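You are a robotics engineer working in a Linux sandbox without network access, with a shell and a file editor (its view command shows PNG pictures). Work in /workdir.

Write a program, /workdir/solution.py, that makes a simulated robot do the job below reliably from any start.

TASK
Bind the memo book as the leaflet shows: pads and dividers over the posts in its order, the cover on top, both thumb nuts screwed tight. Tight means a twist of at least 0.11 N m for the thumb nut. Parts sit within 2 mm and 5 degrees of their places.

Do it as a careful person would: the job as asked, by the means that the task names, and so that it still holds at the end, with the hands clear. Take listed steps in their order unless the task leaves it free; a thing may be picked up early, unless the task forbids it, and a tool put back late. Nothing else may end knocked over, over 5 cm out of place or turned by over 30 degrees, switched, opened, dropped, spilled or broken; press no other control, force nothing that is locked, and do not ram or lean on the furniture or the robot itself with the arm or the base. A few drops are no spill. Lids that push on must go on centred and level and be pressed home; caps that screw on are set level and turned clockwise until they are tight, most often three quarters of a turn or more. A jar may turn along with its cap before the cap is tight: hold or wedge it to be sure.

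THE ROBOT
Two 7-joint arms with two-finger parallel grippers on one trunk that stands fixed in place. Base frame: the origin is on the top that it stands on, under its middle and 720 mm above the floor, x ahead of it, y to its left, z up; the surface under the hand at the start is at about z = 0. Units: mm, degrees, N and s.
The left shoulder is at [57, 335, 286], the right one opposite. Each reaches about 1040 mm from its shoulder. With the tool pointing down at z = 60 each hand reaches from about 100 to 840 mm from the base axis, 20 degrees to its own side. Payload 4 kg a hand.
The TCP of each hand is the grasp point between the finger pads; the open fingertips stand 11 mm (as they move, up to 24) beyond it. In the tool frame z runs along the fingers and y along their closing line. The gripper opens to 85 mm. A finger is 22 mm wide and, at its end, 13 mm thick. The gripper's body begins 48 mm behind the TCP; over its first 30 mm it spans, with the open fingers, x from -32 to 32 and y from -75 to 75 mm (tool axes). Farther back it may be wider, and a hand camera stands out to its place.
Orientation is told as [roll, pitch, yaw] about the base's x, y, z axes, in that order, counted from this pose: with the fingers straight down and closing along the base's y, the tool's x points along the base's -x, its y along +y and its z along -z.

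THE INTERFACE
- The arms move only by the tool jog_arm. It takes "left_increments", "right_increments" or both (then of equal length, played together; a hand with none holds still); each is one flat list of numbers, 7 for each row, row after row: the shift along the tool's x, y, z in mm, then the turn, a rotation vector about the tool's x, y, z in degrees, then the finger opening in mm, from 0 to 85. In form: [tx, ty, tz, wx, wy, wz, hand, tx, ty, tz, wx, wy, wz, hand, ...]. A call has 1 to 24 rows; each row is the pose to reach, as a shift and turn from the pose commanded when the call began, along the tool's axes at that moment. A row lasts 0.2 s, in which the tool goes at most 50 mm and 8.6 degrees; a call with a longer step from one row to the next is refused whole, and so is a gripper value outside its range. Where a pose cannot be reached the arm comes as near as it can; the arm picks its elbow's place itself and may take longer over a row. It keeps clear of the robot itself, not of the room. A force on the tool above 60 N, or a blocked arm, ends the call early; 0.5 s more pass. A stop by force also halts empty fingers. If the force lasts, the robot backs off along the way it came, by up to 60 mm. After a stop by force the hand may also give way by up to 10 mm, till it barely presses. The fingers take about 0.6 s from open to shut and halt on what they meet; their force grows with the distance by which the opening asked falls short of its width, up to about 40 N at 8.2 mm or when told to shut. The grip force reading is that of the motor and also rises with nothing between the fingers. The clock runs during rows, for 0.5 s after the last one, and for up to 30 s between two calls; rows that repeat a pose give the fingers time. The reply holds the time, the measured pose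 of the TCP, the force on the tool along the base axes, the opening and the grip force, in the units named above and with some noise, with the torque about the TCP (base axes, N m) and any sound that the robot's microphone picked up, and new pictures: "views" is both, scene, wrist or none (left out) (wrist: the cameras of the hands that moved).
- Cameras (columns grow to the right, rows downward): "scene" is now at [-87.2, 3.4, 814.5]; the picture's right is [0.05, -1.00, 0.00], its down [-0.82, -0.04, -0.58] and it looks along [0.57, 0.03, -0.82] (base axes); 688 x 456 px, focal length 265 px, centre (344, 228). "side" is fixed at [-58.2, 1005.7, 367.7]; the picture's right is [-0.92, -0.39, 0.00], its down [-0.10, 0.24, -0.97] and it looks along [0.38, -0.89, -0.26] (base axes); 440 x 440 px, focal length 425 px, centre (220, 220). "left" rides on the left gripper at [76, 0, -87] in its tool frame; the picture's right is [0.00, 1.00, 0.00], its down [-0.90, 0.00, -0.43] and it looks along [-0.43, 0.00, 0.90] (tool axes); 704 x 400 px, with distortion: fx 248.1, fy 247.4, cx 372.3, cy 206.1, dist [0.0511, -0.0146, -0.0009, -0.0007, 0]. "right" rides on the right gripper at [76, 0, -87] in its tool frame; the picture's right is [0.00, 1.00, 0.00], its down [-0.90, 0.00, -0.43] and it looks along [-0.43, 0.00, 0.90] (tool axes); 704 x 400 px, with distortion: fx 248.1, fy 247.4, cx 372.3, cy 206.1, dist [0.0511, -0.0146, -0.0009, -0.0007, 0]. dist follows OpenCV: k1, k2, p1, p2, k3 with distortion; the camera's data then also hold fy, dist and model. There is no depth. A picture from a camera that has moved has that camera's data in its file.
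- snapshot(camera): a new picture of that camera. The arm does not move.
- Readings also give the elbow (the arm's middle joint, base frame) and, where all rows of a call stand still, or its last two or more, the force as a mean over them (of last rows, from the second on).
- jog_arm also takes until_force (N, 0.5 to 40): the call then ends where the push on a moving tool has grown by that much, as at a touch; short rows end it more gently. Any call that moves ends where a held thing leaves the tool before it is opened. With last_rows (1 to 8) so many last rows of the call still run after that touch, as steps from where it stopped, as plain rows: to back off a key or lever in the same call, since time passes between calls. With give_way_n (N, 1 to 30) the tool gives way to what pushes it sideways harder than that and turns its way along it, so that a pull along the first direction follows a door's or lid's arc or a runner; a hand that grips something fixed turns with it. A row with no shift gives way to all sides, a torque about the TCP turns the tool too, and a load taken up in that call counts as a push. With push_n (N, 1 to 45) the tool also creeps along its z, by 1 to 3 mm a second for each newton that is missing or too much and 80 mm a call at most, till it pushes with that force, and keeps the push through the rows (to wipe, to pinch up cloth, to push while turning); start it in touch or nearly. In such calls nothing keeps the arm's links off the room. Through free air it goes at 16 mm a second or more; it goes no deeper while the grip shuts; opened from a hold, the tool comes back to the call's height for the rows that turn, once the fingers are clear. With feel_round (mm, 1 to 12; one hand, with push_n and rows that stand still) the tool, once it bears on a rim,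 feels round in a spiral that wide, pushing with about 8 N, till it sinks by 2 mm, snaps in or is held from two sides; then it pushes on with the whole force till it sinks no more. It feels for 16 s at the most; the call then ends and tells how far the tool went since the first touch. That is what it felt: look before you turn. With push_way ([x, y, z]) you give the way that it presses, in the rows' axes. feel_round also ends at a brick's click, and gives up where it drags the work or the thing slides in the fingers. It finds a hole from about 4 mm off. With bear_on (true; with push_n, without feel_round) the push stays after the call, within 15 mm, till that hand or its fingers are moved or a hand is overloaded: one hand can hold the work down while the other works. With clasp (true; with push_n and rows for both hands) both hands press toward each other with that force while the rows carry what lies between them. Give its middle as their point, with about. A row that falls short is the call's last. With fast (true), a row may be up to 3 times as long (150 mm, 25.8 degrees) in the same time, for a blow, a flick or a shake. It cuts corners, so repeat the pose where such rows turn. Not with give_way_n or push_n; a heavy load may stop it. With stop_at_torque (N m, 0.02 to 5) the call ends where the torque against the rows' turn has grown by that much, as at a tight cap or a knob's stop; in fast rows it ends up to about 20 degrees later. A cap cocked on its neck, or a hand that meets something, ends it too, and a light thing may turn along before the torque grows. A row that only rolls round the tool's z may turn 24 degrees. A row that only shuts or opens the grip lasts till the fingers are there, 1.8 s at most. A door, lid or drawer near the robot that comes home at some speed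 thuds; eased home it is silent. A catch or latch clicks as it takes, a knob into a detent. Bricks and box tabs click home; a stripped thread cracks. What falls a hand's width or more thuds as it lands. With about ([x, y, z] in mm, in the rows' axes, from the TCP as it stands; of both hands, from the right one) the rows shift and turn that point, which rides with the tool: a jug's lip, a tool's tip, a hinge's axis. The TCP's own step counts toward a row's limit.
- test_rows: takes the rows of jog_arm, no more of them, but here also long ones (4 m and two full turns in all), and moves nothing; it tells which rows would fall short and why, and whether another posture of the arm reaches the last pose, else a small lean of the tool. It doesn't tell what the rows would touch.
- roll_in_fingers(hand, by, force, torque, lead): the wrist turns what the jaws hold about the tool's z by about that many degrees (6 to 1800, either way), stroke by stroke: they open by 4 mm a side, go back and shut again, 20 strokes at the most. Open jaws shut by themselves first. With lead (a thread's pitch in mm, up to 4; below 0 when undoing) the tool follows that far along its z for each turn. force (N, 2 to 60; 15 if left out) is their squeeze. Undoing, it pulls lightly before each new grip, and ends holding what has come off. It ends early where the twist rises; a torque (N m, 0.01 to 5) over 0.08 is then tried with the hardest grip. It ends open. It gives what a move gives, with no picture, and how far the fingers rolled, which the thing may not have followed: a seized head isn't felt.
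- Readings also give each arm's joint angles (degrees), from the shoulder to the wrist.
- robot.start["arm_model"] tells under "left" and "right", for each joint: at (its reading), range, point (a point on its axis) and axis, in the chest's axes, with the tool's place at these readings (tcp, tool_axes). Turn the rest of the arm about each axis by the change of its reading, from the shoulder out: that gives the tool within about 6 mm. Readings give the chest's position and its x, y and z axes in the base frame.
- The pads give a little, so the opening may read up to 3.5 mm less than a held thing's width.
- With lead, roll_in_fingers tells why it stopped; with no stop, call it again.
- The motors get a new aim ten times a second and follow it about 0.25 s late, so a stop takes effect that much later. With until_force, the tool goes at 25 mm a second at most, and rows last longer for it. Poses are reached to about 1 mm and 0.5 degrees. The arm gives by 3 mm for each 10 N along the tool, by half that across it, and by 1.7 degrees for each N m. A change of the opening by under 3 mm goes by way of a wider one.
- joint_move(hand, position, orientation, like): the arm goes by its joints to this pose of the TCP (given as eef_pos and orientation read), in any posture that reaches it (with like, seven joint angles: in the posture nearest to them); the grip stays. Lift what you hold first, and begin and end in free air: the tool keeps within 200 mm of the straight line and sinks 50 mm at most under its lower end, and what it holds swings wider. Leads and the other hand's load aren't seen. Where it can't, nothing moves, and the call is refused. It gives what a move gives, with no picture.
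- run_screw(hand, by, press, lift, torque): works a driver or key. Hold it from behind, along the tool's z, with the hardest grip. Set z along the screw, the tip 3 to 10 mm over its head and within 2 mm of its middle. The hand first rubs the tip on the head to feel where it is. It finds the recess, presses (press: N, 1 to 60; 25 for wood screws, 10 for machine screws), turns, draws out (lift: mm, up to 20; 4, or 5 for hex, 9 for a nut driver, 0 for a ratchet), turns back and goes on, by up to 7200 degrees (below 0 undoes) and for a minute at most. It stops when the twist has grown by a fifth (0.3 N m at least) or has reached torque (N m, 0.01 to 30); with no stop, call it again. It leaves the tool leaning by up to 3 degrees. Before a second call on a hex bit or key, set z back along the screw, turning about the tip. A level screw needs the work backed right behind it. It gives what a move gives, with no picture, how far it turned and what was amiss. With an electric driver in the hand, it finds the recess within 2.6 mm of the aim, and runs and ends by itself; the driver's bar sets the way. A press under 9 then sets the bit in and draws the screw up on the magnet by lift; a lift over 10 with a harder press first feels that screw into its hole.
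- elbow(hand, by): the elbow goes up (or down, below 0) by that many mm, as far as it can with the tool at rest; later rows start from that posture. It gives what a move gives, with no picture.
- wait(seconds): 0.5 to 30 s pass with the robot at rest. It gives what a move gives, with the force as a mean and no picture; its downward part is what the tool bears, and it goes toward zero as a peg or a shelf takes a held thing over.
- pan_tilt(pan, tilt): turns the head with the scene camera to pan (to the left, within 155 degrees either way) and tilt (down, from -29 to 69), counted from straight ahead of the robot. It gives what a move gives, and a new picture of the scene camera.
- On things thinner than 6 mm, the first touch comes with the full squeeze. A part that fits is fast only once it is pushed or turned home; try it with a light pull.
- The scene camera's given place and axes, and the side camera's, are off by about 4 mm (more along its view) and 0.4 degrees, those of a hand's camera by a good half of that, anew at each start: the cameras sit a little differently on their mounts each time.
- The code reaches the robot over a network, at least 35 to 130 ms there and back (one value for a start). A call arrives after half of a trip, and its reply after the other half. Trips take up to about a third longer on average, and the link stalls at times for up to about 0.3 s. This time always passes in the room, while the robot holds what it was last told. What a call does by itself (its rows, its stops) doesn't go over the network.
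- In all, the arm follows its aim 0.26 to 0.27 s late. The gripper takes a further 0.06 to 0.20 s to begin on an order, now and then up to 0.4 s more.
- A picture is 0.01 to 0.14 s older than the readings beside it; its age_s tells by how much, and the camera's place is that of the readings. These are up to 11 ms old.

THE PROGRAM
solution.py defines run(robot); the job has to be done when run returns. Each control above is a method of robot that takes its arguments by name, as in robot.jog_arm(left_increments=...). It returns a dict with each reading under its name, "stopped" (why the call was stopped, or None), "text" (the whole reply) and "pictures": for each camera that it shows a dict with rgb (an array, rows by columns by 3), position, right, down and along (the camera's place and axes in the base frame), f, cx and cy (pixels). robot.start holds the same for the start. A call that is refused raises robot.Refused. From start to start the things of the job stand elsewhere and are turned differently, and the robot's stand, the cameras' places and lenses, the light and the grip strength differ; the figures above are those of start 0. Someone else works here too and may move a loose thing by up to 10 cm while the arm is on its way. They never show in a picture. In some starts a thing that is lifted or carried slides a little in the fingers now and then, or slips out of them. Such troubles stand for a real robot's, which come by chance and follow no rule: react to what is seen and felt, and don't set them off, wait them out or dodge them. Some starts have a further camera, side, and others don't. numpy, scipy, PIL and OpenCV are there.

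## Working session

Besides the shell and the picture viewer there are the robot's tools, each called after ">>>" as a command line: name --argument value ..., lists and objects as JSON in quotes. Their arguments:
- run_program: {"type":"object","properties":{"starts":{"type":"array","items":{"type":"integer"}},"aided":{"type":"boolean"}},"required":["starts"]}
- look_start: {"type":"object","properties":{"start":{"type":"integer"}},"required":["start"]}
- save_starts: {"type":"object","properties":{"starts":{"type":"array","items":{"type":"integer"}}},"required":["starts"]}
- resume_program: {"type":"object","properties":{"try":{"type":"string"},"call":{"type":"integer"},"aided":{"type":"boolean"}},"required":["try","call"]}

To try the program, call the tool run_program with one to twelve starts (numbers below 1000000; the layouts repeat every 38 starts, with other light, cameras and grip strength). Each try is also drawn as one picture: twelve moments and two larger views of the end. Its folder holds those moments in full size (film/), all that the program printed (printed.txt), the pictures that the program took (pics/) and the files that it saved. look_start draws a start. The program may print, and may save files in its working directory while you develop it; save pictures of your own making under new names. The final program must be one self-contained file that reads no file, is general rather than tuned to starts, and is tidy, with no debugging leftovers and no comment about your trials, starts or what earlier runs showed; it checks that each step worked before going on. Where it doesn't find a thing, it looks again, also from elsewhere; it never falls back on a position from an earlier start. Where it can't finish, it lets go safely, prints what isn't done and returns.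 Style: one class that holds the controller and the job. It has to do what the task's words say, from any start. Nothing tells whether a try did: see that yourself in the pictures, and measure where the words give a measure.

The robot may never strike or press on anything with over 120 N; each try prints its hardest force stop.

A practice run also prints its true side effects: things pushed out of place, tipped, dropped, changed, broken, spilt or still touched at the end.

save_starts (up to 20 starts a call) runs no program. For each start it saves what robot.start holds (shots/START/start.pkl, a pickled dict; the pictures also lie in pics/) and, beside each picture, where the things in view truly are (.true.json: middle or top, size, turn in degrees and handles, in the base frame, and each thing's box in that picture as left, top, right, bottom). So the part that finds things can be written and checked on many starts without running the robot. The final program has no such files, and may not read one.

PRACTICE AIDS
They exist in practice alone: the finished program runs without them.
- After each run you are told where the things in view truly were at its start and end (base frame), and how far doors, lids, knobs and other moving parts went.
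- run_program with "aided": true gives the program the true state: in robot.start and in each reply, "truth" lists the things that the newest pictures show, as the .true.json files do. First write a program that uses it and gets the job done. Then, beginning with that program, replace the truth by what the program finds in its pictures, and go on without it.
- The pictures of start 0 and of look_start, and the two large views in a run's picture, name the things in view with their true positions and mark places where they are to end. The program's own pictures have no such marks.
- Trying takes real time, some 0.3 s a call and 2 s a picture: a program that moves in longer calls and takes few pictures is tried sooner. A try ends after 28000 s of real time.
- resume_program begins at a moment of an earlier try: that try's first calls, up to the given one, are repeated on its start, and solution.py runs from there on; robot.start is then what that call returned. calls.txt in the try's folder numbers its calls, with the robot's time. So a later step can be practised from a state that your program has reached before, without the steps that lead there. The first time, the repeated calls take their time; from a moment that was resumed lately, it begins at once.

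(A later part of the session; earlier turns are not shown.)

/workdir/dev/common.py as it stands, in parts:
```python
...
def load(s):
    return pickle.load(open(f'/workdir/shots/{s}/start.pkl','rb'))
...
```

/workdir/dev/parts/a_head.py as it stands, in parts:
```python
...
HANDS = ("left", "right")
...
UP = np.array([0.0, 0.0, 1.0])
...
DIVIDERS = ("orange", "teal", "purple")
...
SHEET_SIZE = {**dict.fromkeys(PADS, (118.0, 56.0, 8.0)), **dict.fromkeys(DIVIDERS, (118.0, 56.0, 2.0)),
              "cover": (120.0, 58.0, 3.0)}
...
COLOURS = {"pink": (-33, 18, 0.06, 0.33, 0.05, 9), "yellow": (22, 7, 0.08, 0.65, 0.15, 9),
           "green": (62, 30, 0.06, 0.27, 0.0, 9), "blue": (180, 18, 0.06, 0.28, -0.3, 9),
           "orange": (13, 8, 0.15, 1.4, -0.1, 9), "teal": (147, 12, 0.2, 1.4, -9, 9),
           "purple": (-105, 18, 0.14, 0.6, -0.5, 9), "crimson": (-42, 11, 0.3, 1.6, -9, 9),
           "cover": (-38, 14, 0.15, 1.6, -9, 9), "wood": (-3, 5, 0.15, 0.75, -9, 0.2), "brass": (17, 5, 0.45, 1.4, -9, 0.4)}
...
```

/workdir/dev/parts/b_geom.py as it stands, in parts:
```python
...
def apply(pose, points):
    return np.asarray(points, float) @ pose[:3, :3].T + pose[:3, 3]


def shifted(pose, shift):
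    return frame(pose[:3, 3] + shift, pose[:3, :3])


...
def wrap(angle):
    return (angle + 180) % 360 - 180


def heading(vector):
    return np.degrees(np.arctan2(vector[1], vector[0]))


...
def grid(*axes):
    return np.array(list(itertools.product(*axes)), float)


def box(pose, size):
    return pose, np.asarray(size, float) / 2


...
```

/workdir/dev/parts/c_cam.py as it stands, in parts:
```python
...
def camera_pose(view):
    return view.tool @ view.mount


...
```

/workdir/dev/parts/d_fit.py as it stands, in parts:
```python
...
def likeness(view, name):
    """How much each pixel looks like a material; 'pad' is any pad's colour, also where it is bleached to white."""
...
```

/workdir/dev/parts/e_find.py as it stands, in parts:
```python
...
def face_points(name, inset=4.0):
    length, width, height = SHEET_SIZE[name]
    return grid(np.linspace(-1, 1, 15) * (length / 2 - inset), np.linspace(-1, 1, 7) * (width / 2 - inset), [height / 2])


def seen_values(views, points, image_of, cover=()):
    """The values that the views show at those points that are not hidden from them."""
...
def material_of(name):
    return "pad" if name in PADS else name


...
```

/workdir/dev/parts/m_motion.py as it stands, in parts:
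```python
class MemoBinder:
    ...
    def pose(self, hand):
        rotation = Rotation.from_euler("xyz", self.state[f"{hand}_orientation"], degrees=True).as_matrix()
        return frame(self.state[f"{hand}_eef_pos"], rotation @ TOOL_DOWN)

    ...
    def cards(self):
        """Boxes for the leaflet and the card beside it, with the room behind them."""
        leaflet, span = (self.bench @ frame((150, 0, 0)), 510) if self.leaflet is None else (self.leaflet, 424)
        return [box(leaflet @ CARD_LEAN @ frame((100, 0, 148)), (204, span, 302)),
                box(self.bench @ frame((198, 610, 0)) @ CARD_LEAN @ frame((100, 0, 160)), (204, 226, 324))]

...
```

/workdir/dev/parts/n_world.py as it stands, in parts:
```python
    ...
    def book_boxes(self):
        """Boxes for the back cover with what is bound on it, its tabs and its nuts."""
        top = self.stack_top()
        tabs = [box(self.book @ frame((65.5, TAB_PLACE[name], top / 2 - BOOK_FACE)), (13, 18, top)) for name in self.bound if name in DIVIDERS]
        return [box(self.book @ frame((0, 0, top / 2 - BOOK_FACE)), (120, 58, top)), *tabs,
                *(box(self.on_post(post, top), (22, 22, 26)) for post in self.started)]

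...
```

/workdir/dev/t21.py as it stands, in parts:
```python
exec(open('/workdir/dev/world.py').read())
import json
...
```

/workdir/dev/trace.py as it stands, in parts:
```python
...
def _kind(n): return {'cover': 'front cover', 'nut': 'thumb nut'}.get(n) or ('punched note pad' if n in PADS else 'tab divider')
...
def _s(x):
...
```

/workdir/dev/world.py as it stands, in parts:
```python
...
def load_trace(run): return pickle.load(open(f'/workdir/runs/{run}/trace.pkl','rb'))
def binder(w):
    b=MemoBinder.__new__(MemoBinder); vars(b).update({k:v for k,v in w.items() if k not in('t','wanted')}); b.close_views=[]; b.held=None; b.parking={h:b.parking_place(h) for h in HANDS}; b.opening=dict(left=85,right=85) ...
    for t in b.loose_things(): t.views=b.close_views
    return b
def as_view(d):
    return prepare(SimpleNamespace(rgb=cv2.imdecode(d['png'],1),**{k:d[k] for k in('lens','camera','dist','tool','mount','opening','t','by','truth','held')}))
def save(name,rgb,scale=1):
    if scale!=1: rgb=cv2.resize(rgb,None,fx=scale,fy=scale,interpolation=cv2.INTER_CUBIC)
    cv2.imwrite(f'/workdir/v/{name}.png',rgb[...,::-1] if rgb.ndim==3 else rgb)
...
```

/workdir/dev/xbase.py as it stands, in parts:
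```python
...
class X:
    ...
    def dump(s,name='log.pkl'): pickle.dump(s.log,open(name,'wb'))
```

View /workdir/v/sill.png

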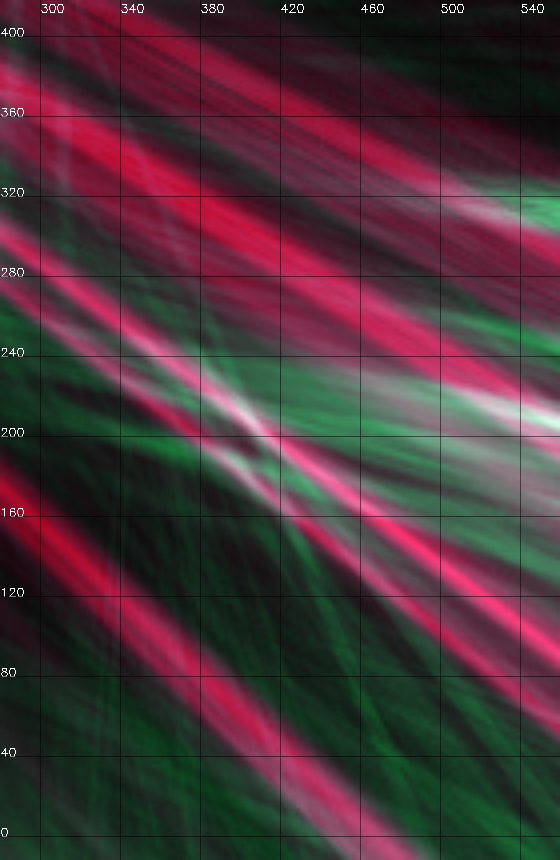

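```bash
cd /workdir; awk '/bring orange/{f=1} f' runs/015_start44/log.txt | cut -c1-250 | head -30; echo; awk '/bring green/{f=1} f' runs/015_start127/log.txt | cut -c1-230 | head -22
```

```text
 200.2  bring orange thread
 200.2   next move[orange(327.2,501.8,20.8 y-91 t0.9) s0.83 book=True ['l0.6', 'l1.1', 'r9.1', 'r9.3'] grasp[l<328.4,501.8,32.5 y89 t5> c0.6 u0 p0 r5 o69 b2.9]] 1.3s
 206.6   =take_in 2items [327.2 501.8  20.8] 160 -> None orange(326.9,502.6,18.9 y-91 t0.4)s0.77 err[ 0.7  0.1 -0.2]y0t0
 206.6   next move[orange(326.9,502.6,18.9 y-91 t0.4) s0.77 book=True ['l0.6', 'l1.1', 'r9.2', 'r9.3'] grasp[l<328.0,502.5,32.5 y89 t5> c0.6 u0 p0 r5 o69 b2.9]] 1.2s
 206.6   pick move[orange(326.9,502.6,18.9 y-91 t0.4) s0.77 book=True ['l0.6', 'l1.1', 'r9.2', 'r9.3'] grasp[l<328.0,502.5,32.5 y89 t5> c0.6 u0 p0 r5 o69 b2.9]]
 211.9     fit orange(327.2,501.9,19.3 y-91 t0.7) s0.75  err[ 1.1 -0.6  0.3]y-0t1
 211.9    =still_there orange(326.9,502.4,18.8 y-91 t0.4) s0.77 view -> True  err[ 0.8 -0.1 -0.2]y0t0
 220.0    =creep left <328.1,502.3,32.5 y89 t5> 3.5 10 -> True <328.0,502.0,32.0 y89 t6> F[ 0.9 -0.1  0.6] w69.1
 221.0    =reach_down left <328.1,502.3,32.5 y89 t5> 69.0 -> True <328.4,502.0,33.1 y89 t5> F[ 0.2 -0.8  0.5] w69.1
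 222.4    =set_opening left 47.0 -> True <328.4,502.0,33.0 y89 t5> F[ 0.4 -0.8 -0.5] w55.9
 224.2    =creep left <328.4,502.0,53.0 y89 t5> 15 0 -> True <328.5,503.2,52.8 y89 t5> F[ 0.8 -0.2  0.9] w55.9
 225.8    =still_held -> True grip[-0.3 -0.1 14. ] p0.1 r4.4 fit0.64 err[-0.3  0.1 -0.1]y0t0
 225.8   =pick -> True 
 225.8   thread
 228.6    =still_held -> True grip[-0.3 -0.1 14. ] p0.1 r4.4 fit0.00 err[ 0.1  0.2 -0.3]y0t-1
 234.4    =creep left <290.4,180.6,64.9 y90 t4> 4.5 20 -> True <290.3,181.2,64.1 y90 t4> F[ 0.  -0.7  0. ] w55.9
 236.8    =creep left <290.3,181.2,38.5 y90 t4> 4.5 4 -> True <290.0,180.4,37.9 y90 t4> F[-0.6 -0.3  0.6] w55.9
 236.8    =slide_down 23.6 -> True bottom 23.0
 238.2    =set_opening left 66.9 -> True <289.9,180.4,37.9 y90 t4> F[-0.3  0.3 -0.3] w66.8
 239.7    lies_bound left orange
 240.9      fit orange(289.3,180.4,17.9 y-90 t0.4) s0.00  err[ 0.4 -0.1  0.9]y0t0
 240.9    =lies_bound -> False 
 240.9   =thread -> False 
 240.9   search orange
 244.5    =take_in 2items [291.1 180.7   0. ] 220 -> None yellow(263.2,45.0,6.6 y29 t1.6)s0.91 err[ 0.2 -0.   0.6]y-0t-0 green(169.4,362.8,3.8 y-90 t0.2)s0.94 err[ 0.4 -0.2 -0.2]y-0t0 nut(317.8,310.9,7.6 y-0 t0.0)s0.92 err[-0.2 -1.1 -0.4]y0t0 nut(164
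 244.5    =take_in 2items [289.7 180.9   8. ] 220 -> None yellow(263.2,45.0,6.6 y29 t1.5)s0.91 err[ 0.2 -0.   0.6]y-0t-1 green(169.4,362.9,3.8 y-90 t0.4)s0.94 err[ 0.4 -0.1 -0.2]y-0t0 nut(317.8,311.0,7.6 y-0 t0.0)s0.92 err[-0.2 -1.  -0.4]y0t0 nut(164
 252.9    =take_in 2items [291.1 180.7   0. ] 220 -> None yellow(263.1,45.2,5.4 y29 t2.1)s0.92 err[ 0.1  0.2 -0.6]y-0t0 green(167.1,364.3,3.3 y-90 t0.7)s0.86 err[-1.9  1.3 -0.7]y0t1 nut(163.7,146.1,7.1 y-0 t0.0)s0.92 err[ 0.7  0.1 -0.9]y0t0 nut(317.4
 252.9    =take_in 2items [289.7 180.9   8. ] 220 -> None yellow(263.1,45.2,5.3 y29 t2.1)s0.92 err[ 0.1  0.2 -0.7]y-0t0 green(167.1,364.4,3.2 y-90 t0.7)s0.86 err[-1.9  1.4 -0.8]y0t1 nut(163.7,146.1,7.2 y-0 t0.0)s0.92 err[ 0.7  0.1 -0.8]y0t0 nut(317.4
 252.9    sweep <lambda>
 265.7     =take_in 2items [138.5 248.    0. ] 220 -> None yellow(263.4,46.0,7.9 y29 t2.2)s0.94 err[0.4 1.  1.9]y-0t0 green(168.7,362.8,4.3 y-90 t1.8)s0.83 err[-0.3 -0.2  0.3]y0t2 nut(317.3,312.6,7.6 y0 t0.0)s0.92 err[-0.7  0.6 -0.4]y0t0 nut(163.3,14

 336.6  bring green thread
 336.6   next move[green(83.9,-112.0,3.6 y82 t0.1) s0.89 book=True ['l16.0'] grasp[l<76.5,-151.2,24.9 y81 t30> c16.0 u-40 p30 r-5 o69 b2.6]] 0.3s
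 347.3   =travel left <31.3,-92.4,106.0 y81 t0> -> False <140.5,-109.5,105.7 y81 t0> F[-0.1 -0.5 -0.2] w85.2 q[ 86.  33.  10. 103.  -7.  45.  27.]
 349.0   =travel left <28.5,-121.3,106.0 y111 t0> -> False <131.3,-83.6,106.5 y111 t0> F[ 0.   0.2 -0.4] w85.2 q[ 93.  30.  19. 109. -14.  43.   3.]
 350.8   =travel left <40.6,-147.8,106.0 y141 t0> -> False <110.3,-62.1,106.4 y140 t0> F[-0.5  0.7  0.3] w85.2 q[101.  29.  26. 114. -19.  41. -24.]
 352.5   =travel left <64.4,-164.6,106.0 y171 t0> -> False <82.9,-55.4,105.3 y171 t0> F[0.6 0.5 0. ] w85.2 q[112.  30.  35. 116. -25.  42. -52.]
 362.7   =take_in 2items [  83.9 -112.     3.6] 160 -> None green(84.0,-111.5,4.1 y82 t0.5)s0.86 err[ 0.  -0.5  0.1]y-0t1
 362.7   next move[green(84.0,-111.5,4.1 y82 t0.5) s0.86 book=True ['l19.8'] grasp[l<76.5,-150.0,26.1 y80 t30> c19.8 u-39 p30 r-5 o63 b2.1]] 0.4s
 362.7   pick move[green(84.0,-111.5,4.1 y82 t0.5) s0.86 book=True ['l19.8'] grasp[l<76.5,-150.0,26.1 y80 t30> c19.8 u-39 p30 r-5 o63 b2.1]]
 369.9     fit green(84.4,-110.8,4.8 y82 t0.7) s0.92  err[0.4 0.2 0.8]y-0t1
 369.9    =still_there green(84.1,-111.2,4.3 y82 t0.7) s0.86 view -> True  err[ 0.1 -0.2  0.3]y-0t1
 376.3    =creep left <76.6,-149.7,26.1 y80 t30> 3.5 10 -> False <77.1,-144.3,35.6 y81 t31> F[0.7 0.2 0.4] w63.2
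 376.3    =reach_down left <76.6,-149.7,26.1 y80 t30> 63.5 -> False <77.1,-144.3,35.6 y81 t31> F[0.7 0.2 0.4] w63.2
 377.3    =set_opening left 63.5 -> True <77.0,-144.2,35.6 y81 t31> F[-0.4  0.   0.7] w63.2
 378.8   =pick -> False 
 378.8   next move[green(84.1,-111.2,4.3 y82 t0.7) s0.86 book=True ['l22.0'] grasp[l<76.6,-149.7,26.1 y80 t30> c22.0 u-39 p30 r-5 o63 b2.1]] 0.3s
 378.8   =travel left <31.5,-91.4,106.7 y80 t0> -> False <77.2,-106.1,100.5 y81 t31> F[ 0.   0.2 -0.3] w63.2 q[ 75.  27. -15. 136. -24. -14.  37.]
 378.8   =travel left <28.7,-120.4,106.7 y110 t0> -> False <77.2,-106.1,100.5 y81 t31> F[ 0.   0.2 -0.3] w63.2 q[ 75.  27. -15. 136. -24. -14.  37.]
 378.8   =travel left <40.7,-146.9,106.7 y140 t0> -> False <77.2,-106.1,100.5 y81 t31> F[ 0.   0.2 -0.3] w63.2 q[ 75.  27. -15. 136. -24. -14.  37.]
 383.0   =travel left <64.4,-163.8,106.7 y170 t0> -> False <82.4,-55.3,107.8 y170 t0> F[-0.5  0.5  0.4] w85.2 q[120.  33.  47. 115. -33.  46. -44.]
 389.4   =take_in 2items [  84.1 -111.2    4.3] 160 -> None green(84.6,-110.7,4.1 y82 t0.7)s0.88 err[0.6 0.3 0.1]y-0t1
 389.4   next move[green(84.6,-110.7,4.1 y82 t0.7) s0.88 book=True [] ] 0.4s
```

```bash
cd /workdir; cat > dev/pic.py <<'E'
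exec(open('/workdir/dev/world.py').read())
run=sys.argv[1]; views,worlds=load_trace(run); ims=[]
for t in map(float,sys.argv[2:]):
    d=min(views,key=lambda d:abs(d['t']-t)); im=cv2.imdecode(d['png'],1)
    im=cv2.resize(im,(704,400)) if im.shape[1]!=704 else im
    cv2.putText(im,f"{d['t']:.0f} {d['by']}",(4,16),0,.6,(255,255,0),2); ims.append(im)
if len(ims)%2 and len(ims)>1: ims.append(ims[0]*0)
save('pic',np.vstack([np.hstack(ims[i:i+2]) for i in range(0,len(ims),2)]))
E
python dev/pic.py 015_start44 211.9 225.8 228.6 240.9
```

```text
(no output)
```

View /workdir/v/pic.png

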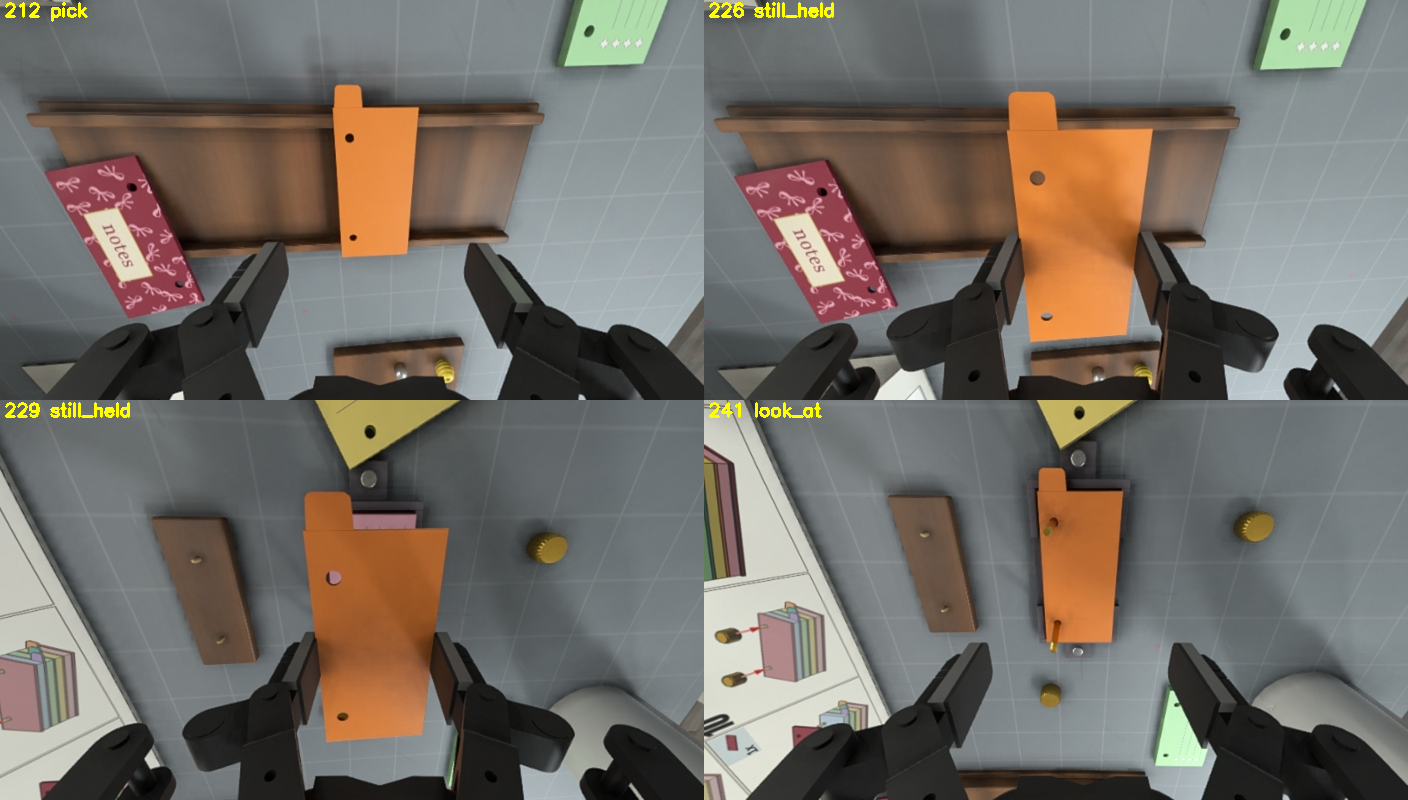

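```bash
cd /workdir; cat > dev/col.py <<'E'
exec(open('/workdir/dev/world.py').read())
import os
Z={12:'pink',17:'orange',22:'yellow',27:'teal',32:'green',37:'purple',42:'blue',47:'cover'}
rows=pickle.load(open('/workdir/dev/data/col.pkl','rb')) if os.path.exists('/workdir/dev/data/col.pkl') else {}
for run in sorted(glob.glob('/workdir/runs/01[2-9]*/trace.pkl')+glob.glob('/workdir/runs/0[2-9]*/trace.pkl')):
    run=run.split('/')[-2]
    if run in rows or run[:3] in('013','014'): continue
    views,worlds=load_trace(run); out=rows[run]=[]
    if not worlds: continue
    for d in views:
        if d['camera'] not in HANDS or not d['truth']: continue
        v=as_view(d); items=[]
        w=min(worlds,key=lambda w:abs(w['t']-d['t']))
        if d['held'] and d['held'][0]!='nut':
            items.append((d['held'][0],v.tool@d['held'][1],'held'))
        for n,s in w['sheets'].items():
            if any(t['name']==_kind(n) and np.linalg.norm(apply(s.pose,[6.5*(n in DIVIDERS),0,0])-t['centre'])<7 for t in d['truth']): items.append((n,s.pose,'loose'))
        top=[t for t in d['truth'] if t['name'] in('punched note pad','tab divider','front cover') and d['book'] is not None and np.linalg.norm((d['book'][:3,3]-t['centre'])[:2])<9 and t['centre'][2]<49]
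        if top:
            z=max(t['centre'][2] for t in top); n=Z[min(Z,key=lambda k:abs(k-z))]; items.append((n,shifted(d['book'],UP*(z-8)),'bound'))
        b=binder(w)
        for n,P,how in items:
            if np.linalg.norm(camera_pose(v)[:3,3]-P[:3,3])>450: continue
            cover=[box(Q,SHEET_SIZE[m]) for m,Q,_ in items if m!=n]+b.cards()+(b.book_boxes() if how=='loose' else [])
            pts=apply(P,face_points(n,8)); li=seen_values([v],pts,lambda v:likeness(v,material_of(n)),cover)
            if len(li)<50: continue
            t=np.median(seen_values([v],pts,lambda v:v.tint,cover),0)
            out.append((n,how,d['t'],heading(t),np.linalg.norm(t),np.median(seen_values([v],pts,lambda v:v.light,cover)),li.mean(),np.median(seen_values([v],pts,lambda v:v.image,cover),0)))
pickle.dump(rows,open('/workdir/dev/data/col.pkl','wb'))
for n in SHEET_SIZE:
    a=np.array([r[3:7] for o in rows.values() for r in o if r[0]==n],float); a[:,0]=COLOURS[n][0]+wrap(a[:,0]-COLOURS[n][0])
    print(n,len(a),COLOURS[n],'bad',(a[:,3]<.6).mean().round(3)); 
    for k,nm in enumerate(('hue','tint','light')): print('    ',nm,np.percentile(a[:,k],[0,1,5,50,95,99,100]).round(2))
E
python dev/col.py
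```

```text
pink 176 (-33, 18, 0.06, 0.33, 0.05, 9) bad 0.0
     hue [-106.63  -62.47  -50.75  -37.94  -22.83    1.43   69.15]
     tint [0.01 0.03 0.04 0.15 0.23 0.24 0.24]
     light [0.23 0.26 0.32 0.47 0.6  0.67 0.69]
yellow 166 (22, 7, 0.08, 0.65, 0.15, 9) bad 0.0
     hue [ 6.78  9.46 17.29 21.22 35.19 36.52 42.55]
     tint [0.04 0.1  0.12 0.45 0.52 0.53 0.53]
     light [0.23 0.23 0.27 0.5  0.67 0.75 0.8 ]
green 266 (62, 30, 0.06, 0.27, 0.0, 9) bad 0.113
     hue [ -7.99  -5.71   3.29  56.91  70.15  96.6  122.69]
     tint [0.01 0.02 0.03 0.11 0.21 0.21 0.21]
     light [0.16 0.17 0.19 0.35 0.55 0.66 0.71]
blue 174 (180, 18, 0.06, 0.28, -0.3, 9) bad 0.0
     hue [  0.22  29.38 148.92 179.94 182.23 187.49 274.62]
     tint [0.01 0.02 0.05 0.14 0.17 0.18 0.19]
     light [0.04 0.19 0.29 0.48 0.6  0.65 0.66]
orange 209 (13, 8, 0.15, 1.4, -0.1, 9) bad 0.129
     hue [-1.27 -0.74  2.14  6.56 11.15 13.33 18.54]
     tint [0.36 0.38 0.49 0.82 0.95 0.97 0.98]
     light [0.2  0.21 0.24 0.45 0.6  0.66 0.74]
teal 128 (147, 12, 0.2, 1.4, -9, 9) bad 0.008
     hue [144.4  144.63 146.08 147.74 148.33 148.56 148.58]
     tint [0.18 0.29 0.45 0.72 0.8  0.82 0.85]
     light [-0.19 -0.15 -0.08  0.1   0.3   0.39  0.44]
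purple 192 (-105, 18, 0.14, 0.6, -0.5, 9) bad 0.0
     hue [-110.63 -110.28 -109.93 -107.8  -104.93  -99.66  -91.08]
     tint [0.22 0.25 0.29 0.34 0.36 0.36 0.36]
     light [-0.04  0.04  0.24  0.36  0.5   0.7   0.73]
cover 339 (-38, 14, 0.15, 1.6, -9, 9) bad 0.044
     hue [-51.6  -47.65 -43.73 -38.71 -28.7  -17.6   16.7 ]
     tint [0.08 0.18 0.29 0.56 0.69 0.72 0.91]
     light [-0.67 -0.57 -0.44  0.15  0.38  0.44  0.57]
```

```bash
cd /workdir; cat > dev/t22.py <<'E'
exec(open('/workdir/dev/world.py').read())
rows=pickle.load(open('/workdir/dev/data/col.pkl','rb'))
for run,o in rows.items():
    for n in ('green','cover','teal'):
        bad=[r for r in o if r[0]==n and r[6]<.6]
        if bad: print(run,n,len(bad),'of',sum(r[0]==n for r in o),[(r[1][0],int(r[2]),int(r[3]),round(float(r[4]),2),round(float(r[5]),2)) for r in bad[:4]])
W=[]
for run in rows:
    views,worlds=load_trace(run); w=worlds[0]; b=binder(w); a=[]
    for d in views[3::3]:
        if d['camera'] not in HANDS: continue
        v=as_view(d); w=min(worlds,key=lambda w:abs(w['t']-d['t']))
        cover=[box(s.pose,np.array(SHEET_SIZE[n])+[36,10,2]) for n,s in w['sheets'].items()]+b.cards()
        if d['held']: continue
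        for r in w['boards']:
            if r.name=='rest' and np.linalg.norm(camera_pose(v)[:3,3]-r.pose[:3,3])<420:
                pts=apply(r.pose,grid(np.arange(-150,151,10),np.arange(-30,31,10),[3]))
                t=seen_values([v],pts,lambda v:v.tint,cover); l=seen_values([v],pts,lambda v:v.light,cover)
                if len(t): a.append(np.c_[heading(t.T),np.linalg.norm(t,axis=1),l])
    a=np.vstack(a); a=a[(np.abs(a[:,0])<20)&(a[:,1]>.15)]; o=np.array([r[3:6] for r in rows[run] if r[0]=='orange'])
    print(run,'wood',*[np.percentile(a[:,k],[5,50,95]).round(2) for k in range(3)],'orange',*[np.percentile(o[:,k],[0,50,100]).round(2) for k in range(3)])
E
python dev/t22.py
```

```text
012_start31 green 3 of 13 [('l', 324, 2, 0.09, 0.2), ('l', 325, -2, 0.06, 0.19), ('l', 330, -3, 0.06, 0.17)]
012_start31 cover 2 of 43 [('b', 855, 16, 0.91, -0.44), ('b', 894, -20, 0.53, 0.16)]
012_start4 cover 6 of 40 [('b', 912, -17, 0.36, 0.4), ('b', 914, -19, 0.36, 0.41), ('b', 916, -21, 0.37, 0.43), ('b', 930, -17, 0.34, 0.45)]
015_start127 green 22 of 72 [('l', 347, 37, 0.06, 0.2), ('l', 352, 12, 0.05, 0.21), ('l', 362, 8, 0.03, 0.21), ('l', 383, 12, 0.05, 0.21)]
015_start39 cover 1 of 20 [('b', 766, -21, 0.6, 0.3)]
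015_start40 green 4 of 16 [('l', 217, 5, 0.07, 0.21), ('l', 342, -5, 0.09, 0.17), ('l', 343, -6, 0.09, 0.21), ('h', 374, -5, 0.07, 0.2)]
015_start40 cover 2 of 18 [('b', 478, 0, 0.08, 0.25), ('b', 882, -13, 0.53, 0.16)]
015_start41 green 1 of 20 [('l', 430, 9, 0.02, 0.19)]
015_start60 cover 1 of 37 [('b', 817, -23, 0.58, 0.28)]
015_start70 cover 3 of 26 [('h', 501, -48, 0.61, 0.35), ('b', 567, -22, 0.62, 0.15), ('b', 789, -23, 0.56, 0.23)]
015_start70 teal 1 of 12 [('l', 218, 144, 0.18, 0.44)]
012_start0 wood [-6.42 -3.52 -1.42] [0.31 0.4  0.48] [-0.51 -0.26 -0.01] orange [-1.14  4.85  8.88] [0.36 0.77 0.95] [0.22 0.36 0.62]
012_start13 wood [-4.93 -2.19 -0.16] [0.34 0.44 0.53] [-0.23 -0.01  0.15] orange [ 4.32  5.88 16.38] [0.54 0.91 0.98] [0.24 0.46 0.54]
012_start31 wood [-6.17 -2.58  0.65] [0.22 0.44 0.53] [-0.52 -0.18  0.09] orange [ 6.25  7.91 12.11] [0.45 0.76 0.85] [0.22 0.36 0.44]
012_start4 wood [-3.46 -0.83  1.17] [0.4  0.51 0.56] [-0.42 -0.05  0.17] orange [ 6.72  8.6  11.3 ] [0.41 0.5  0.66] [0.3  0.38 0.68]
015_start127 wood [-6.69 -2.72  1.1 ] [0.18 0.39 0.53] [-0.27 -0.03  0.13] orange [ 6.93  8.25 11.08] [0.37 0.59 0.83] [0.2  0.32 0.39]
015_start39 wood [-6.16 -2.02  0.31] [0.29 0.47 0.54] [-0.36 -0.01  0.2 ] orange [2.71 6.3  9.12] [0.73 0.87 0.95] [0.45 0.54 0.66]
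015_start40 wood [-7.16 -2.12  0.37] [0.21 0.47 0.55] [-0.41 -0.1   0.13] orange [ 6.3   9.56 18.54] [0.37 0.71 0.95] [0.21 0.31 0.55]
015_start41 wood [-7.78 -3.01 -0.12] [0.18 0.44 0.56] [-0.48 -0.15  0.13] orange [ 5.65  7.21 12.28] [0.69 0.81 0.88] [0.34 0.46 0.52]
015_start43 wood [-6.76 -3.28  0.16] [0.2  0.38 0.53] [-0.78 -0.19  0.18] orange [5.68 6.6  7.27] [0.8  0.9  0.95] [0.3  0.41 0.74]
015_start44 wood [-7.71 -3.4  -1.05] [0.22 0.42 0.5 ] [-0.54 -0.19  0.08] orange [-1.27  3.81  5.6 ] [0.59 0.88 0.97] [0.28 0.48 0.63]
015_start60 wood [-5.52 -2.61 -0.17] [0.28 0.42 0.53] [-0.3  -0.08  0.15] orange [ 1.7   8.16 11.45] [0.58 0.7  0.88] [0.31 0.43 0.64]
015_start70 wood [-5.25 -1.6   0.16] [0.17 0.5  0.56] [-0.31 -0.07  0.26] orange [ 7.41  9.91 13.35] [0.59 0.77 0.94] [0.31 0.39 0.46]
```

```bash
cd /workdir; python dev/pic.py 015_start127 362.7 369.9; python - <<'E'
exec(open('/workdir/dev/world.py').read())
rows=pickle.load(open('/workdir/dev/data/col.pkl','rb'))
print([r[7].round() for o in rows.values() for r in o if r[0]=='green' and r[6]<.6][::4])
views,worlds=load_trace('015_start127'); w=[w for w in worlds if w['t']>360][0]; print([_s(b) for b in w['boards']])
E
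```

```text
[array([247., 245., 239.], dtype=float32), array([234., 246., 244.], dtype=float32), array([225., 236., 236.], dtype=float32), array([219., 233., 227.], dtype=float32), array([215., 229., 223.], dtype=float32), array([230., 241., 241.], dtype=float32), array([225., 235., 235.], dtype=float32), array([254., 255., 254.], dtype=float32)]
['rest(282.6,-112.4,3.0 y-4 t0.0) s0.00', 'rest(297.3,-710.6,3.0 y-12 t0.0) s0.00', 'nut board(401.3,-418.7,4.0 y90 t0.0) s0.00']
```

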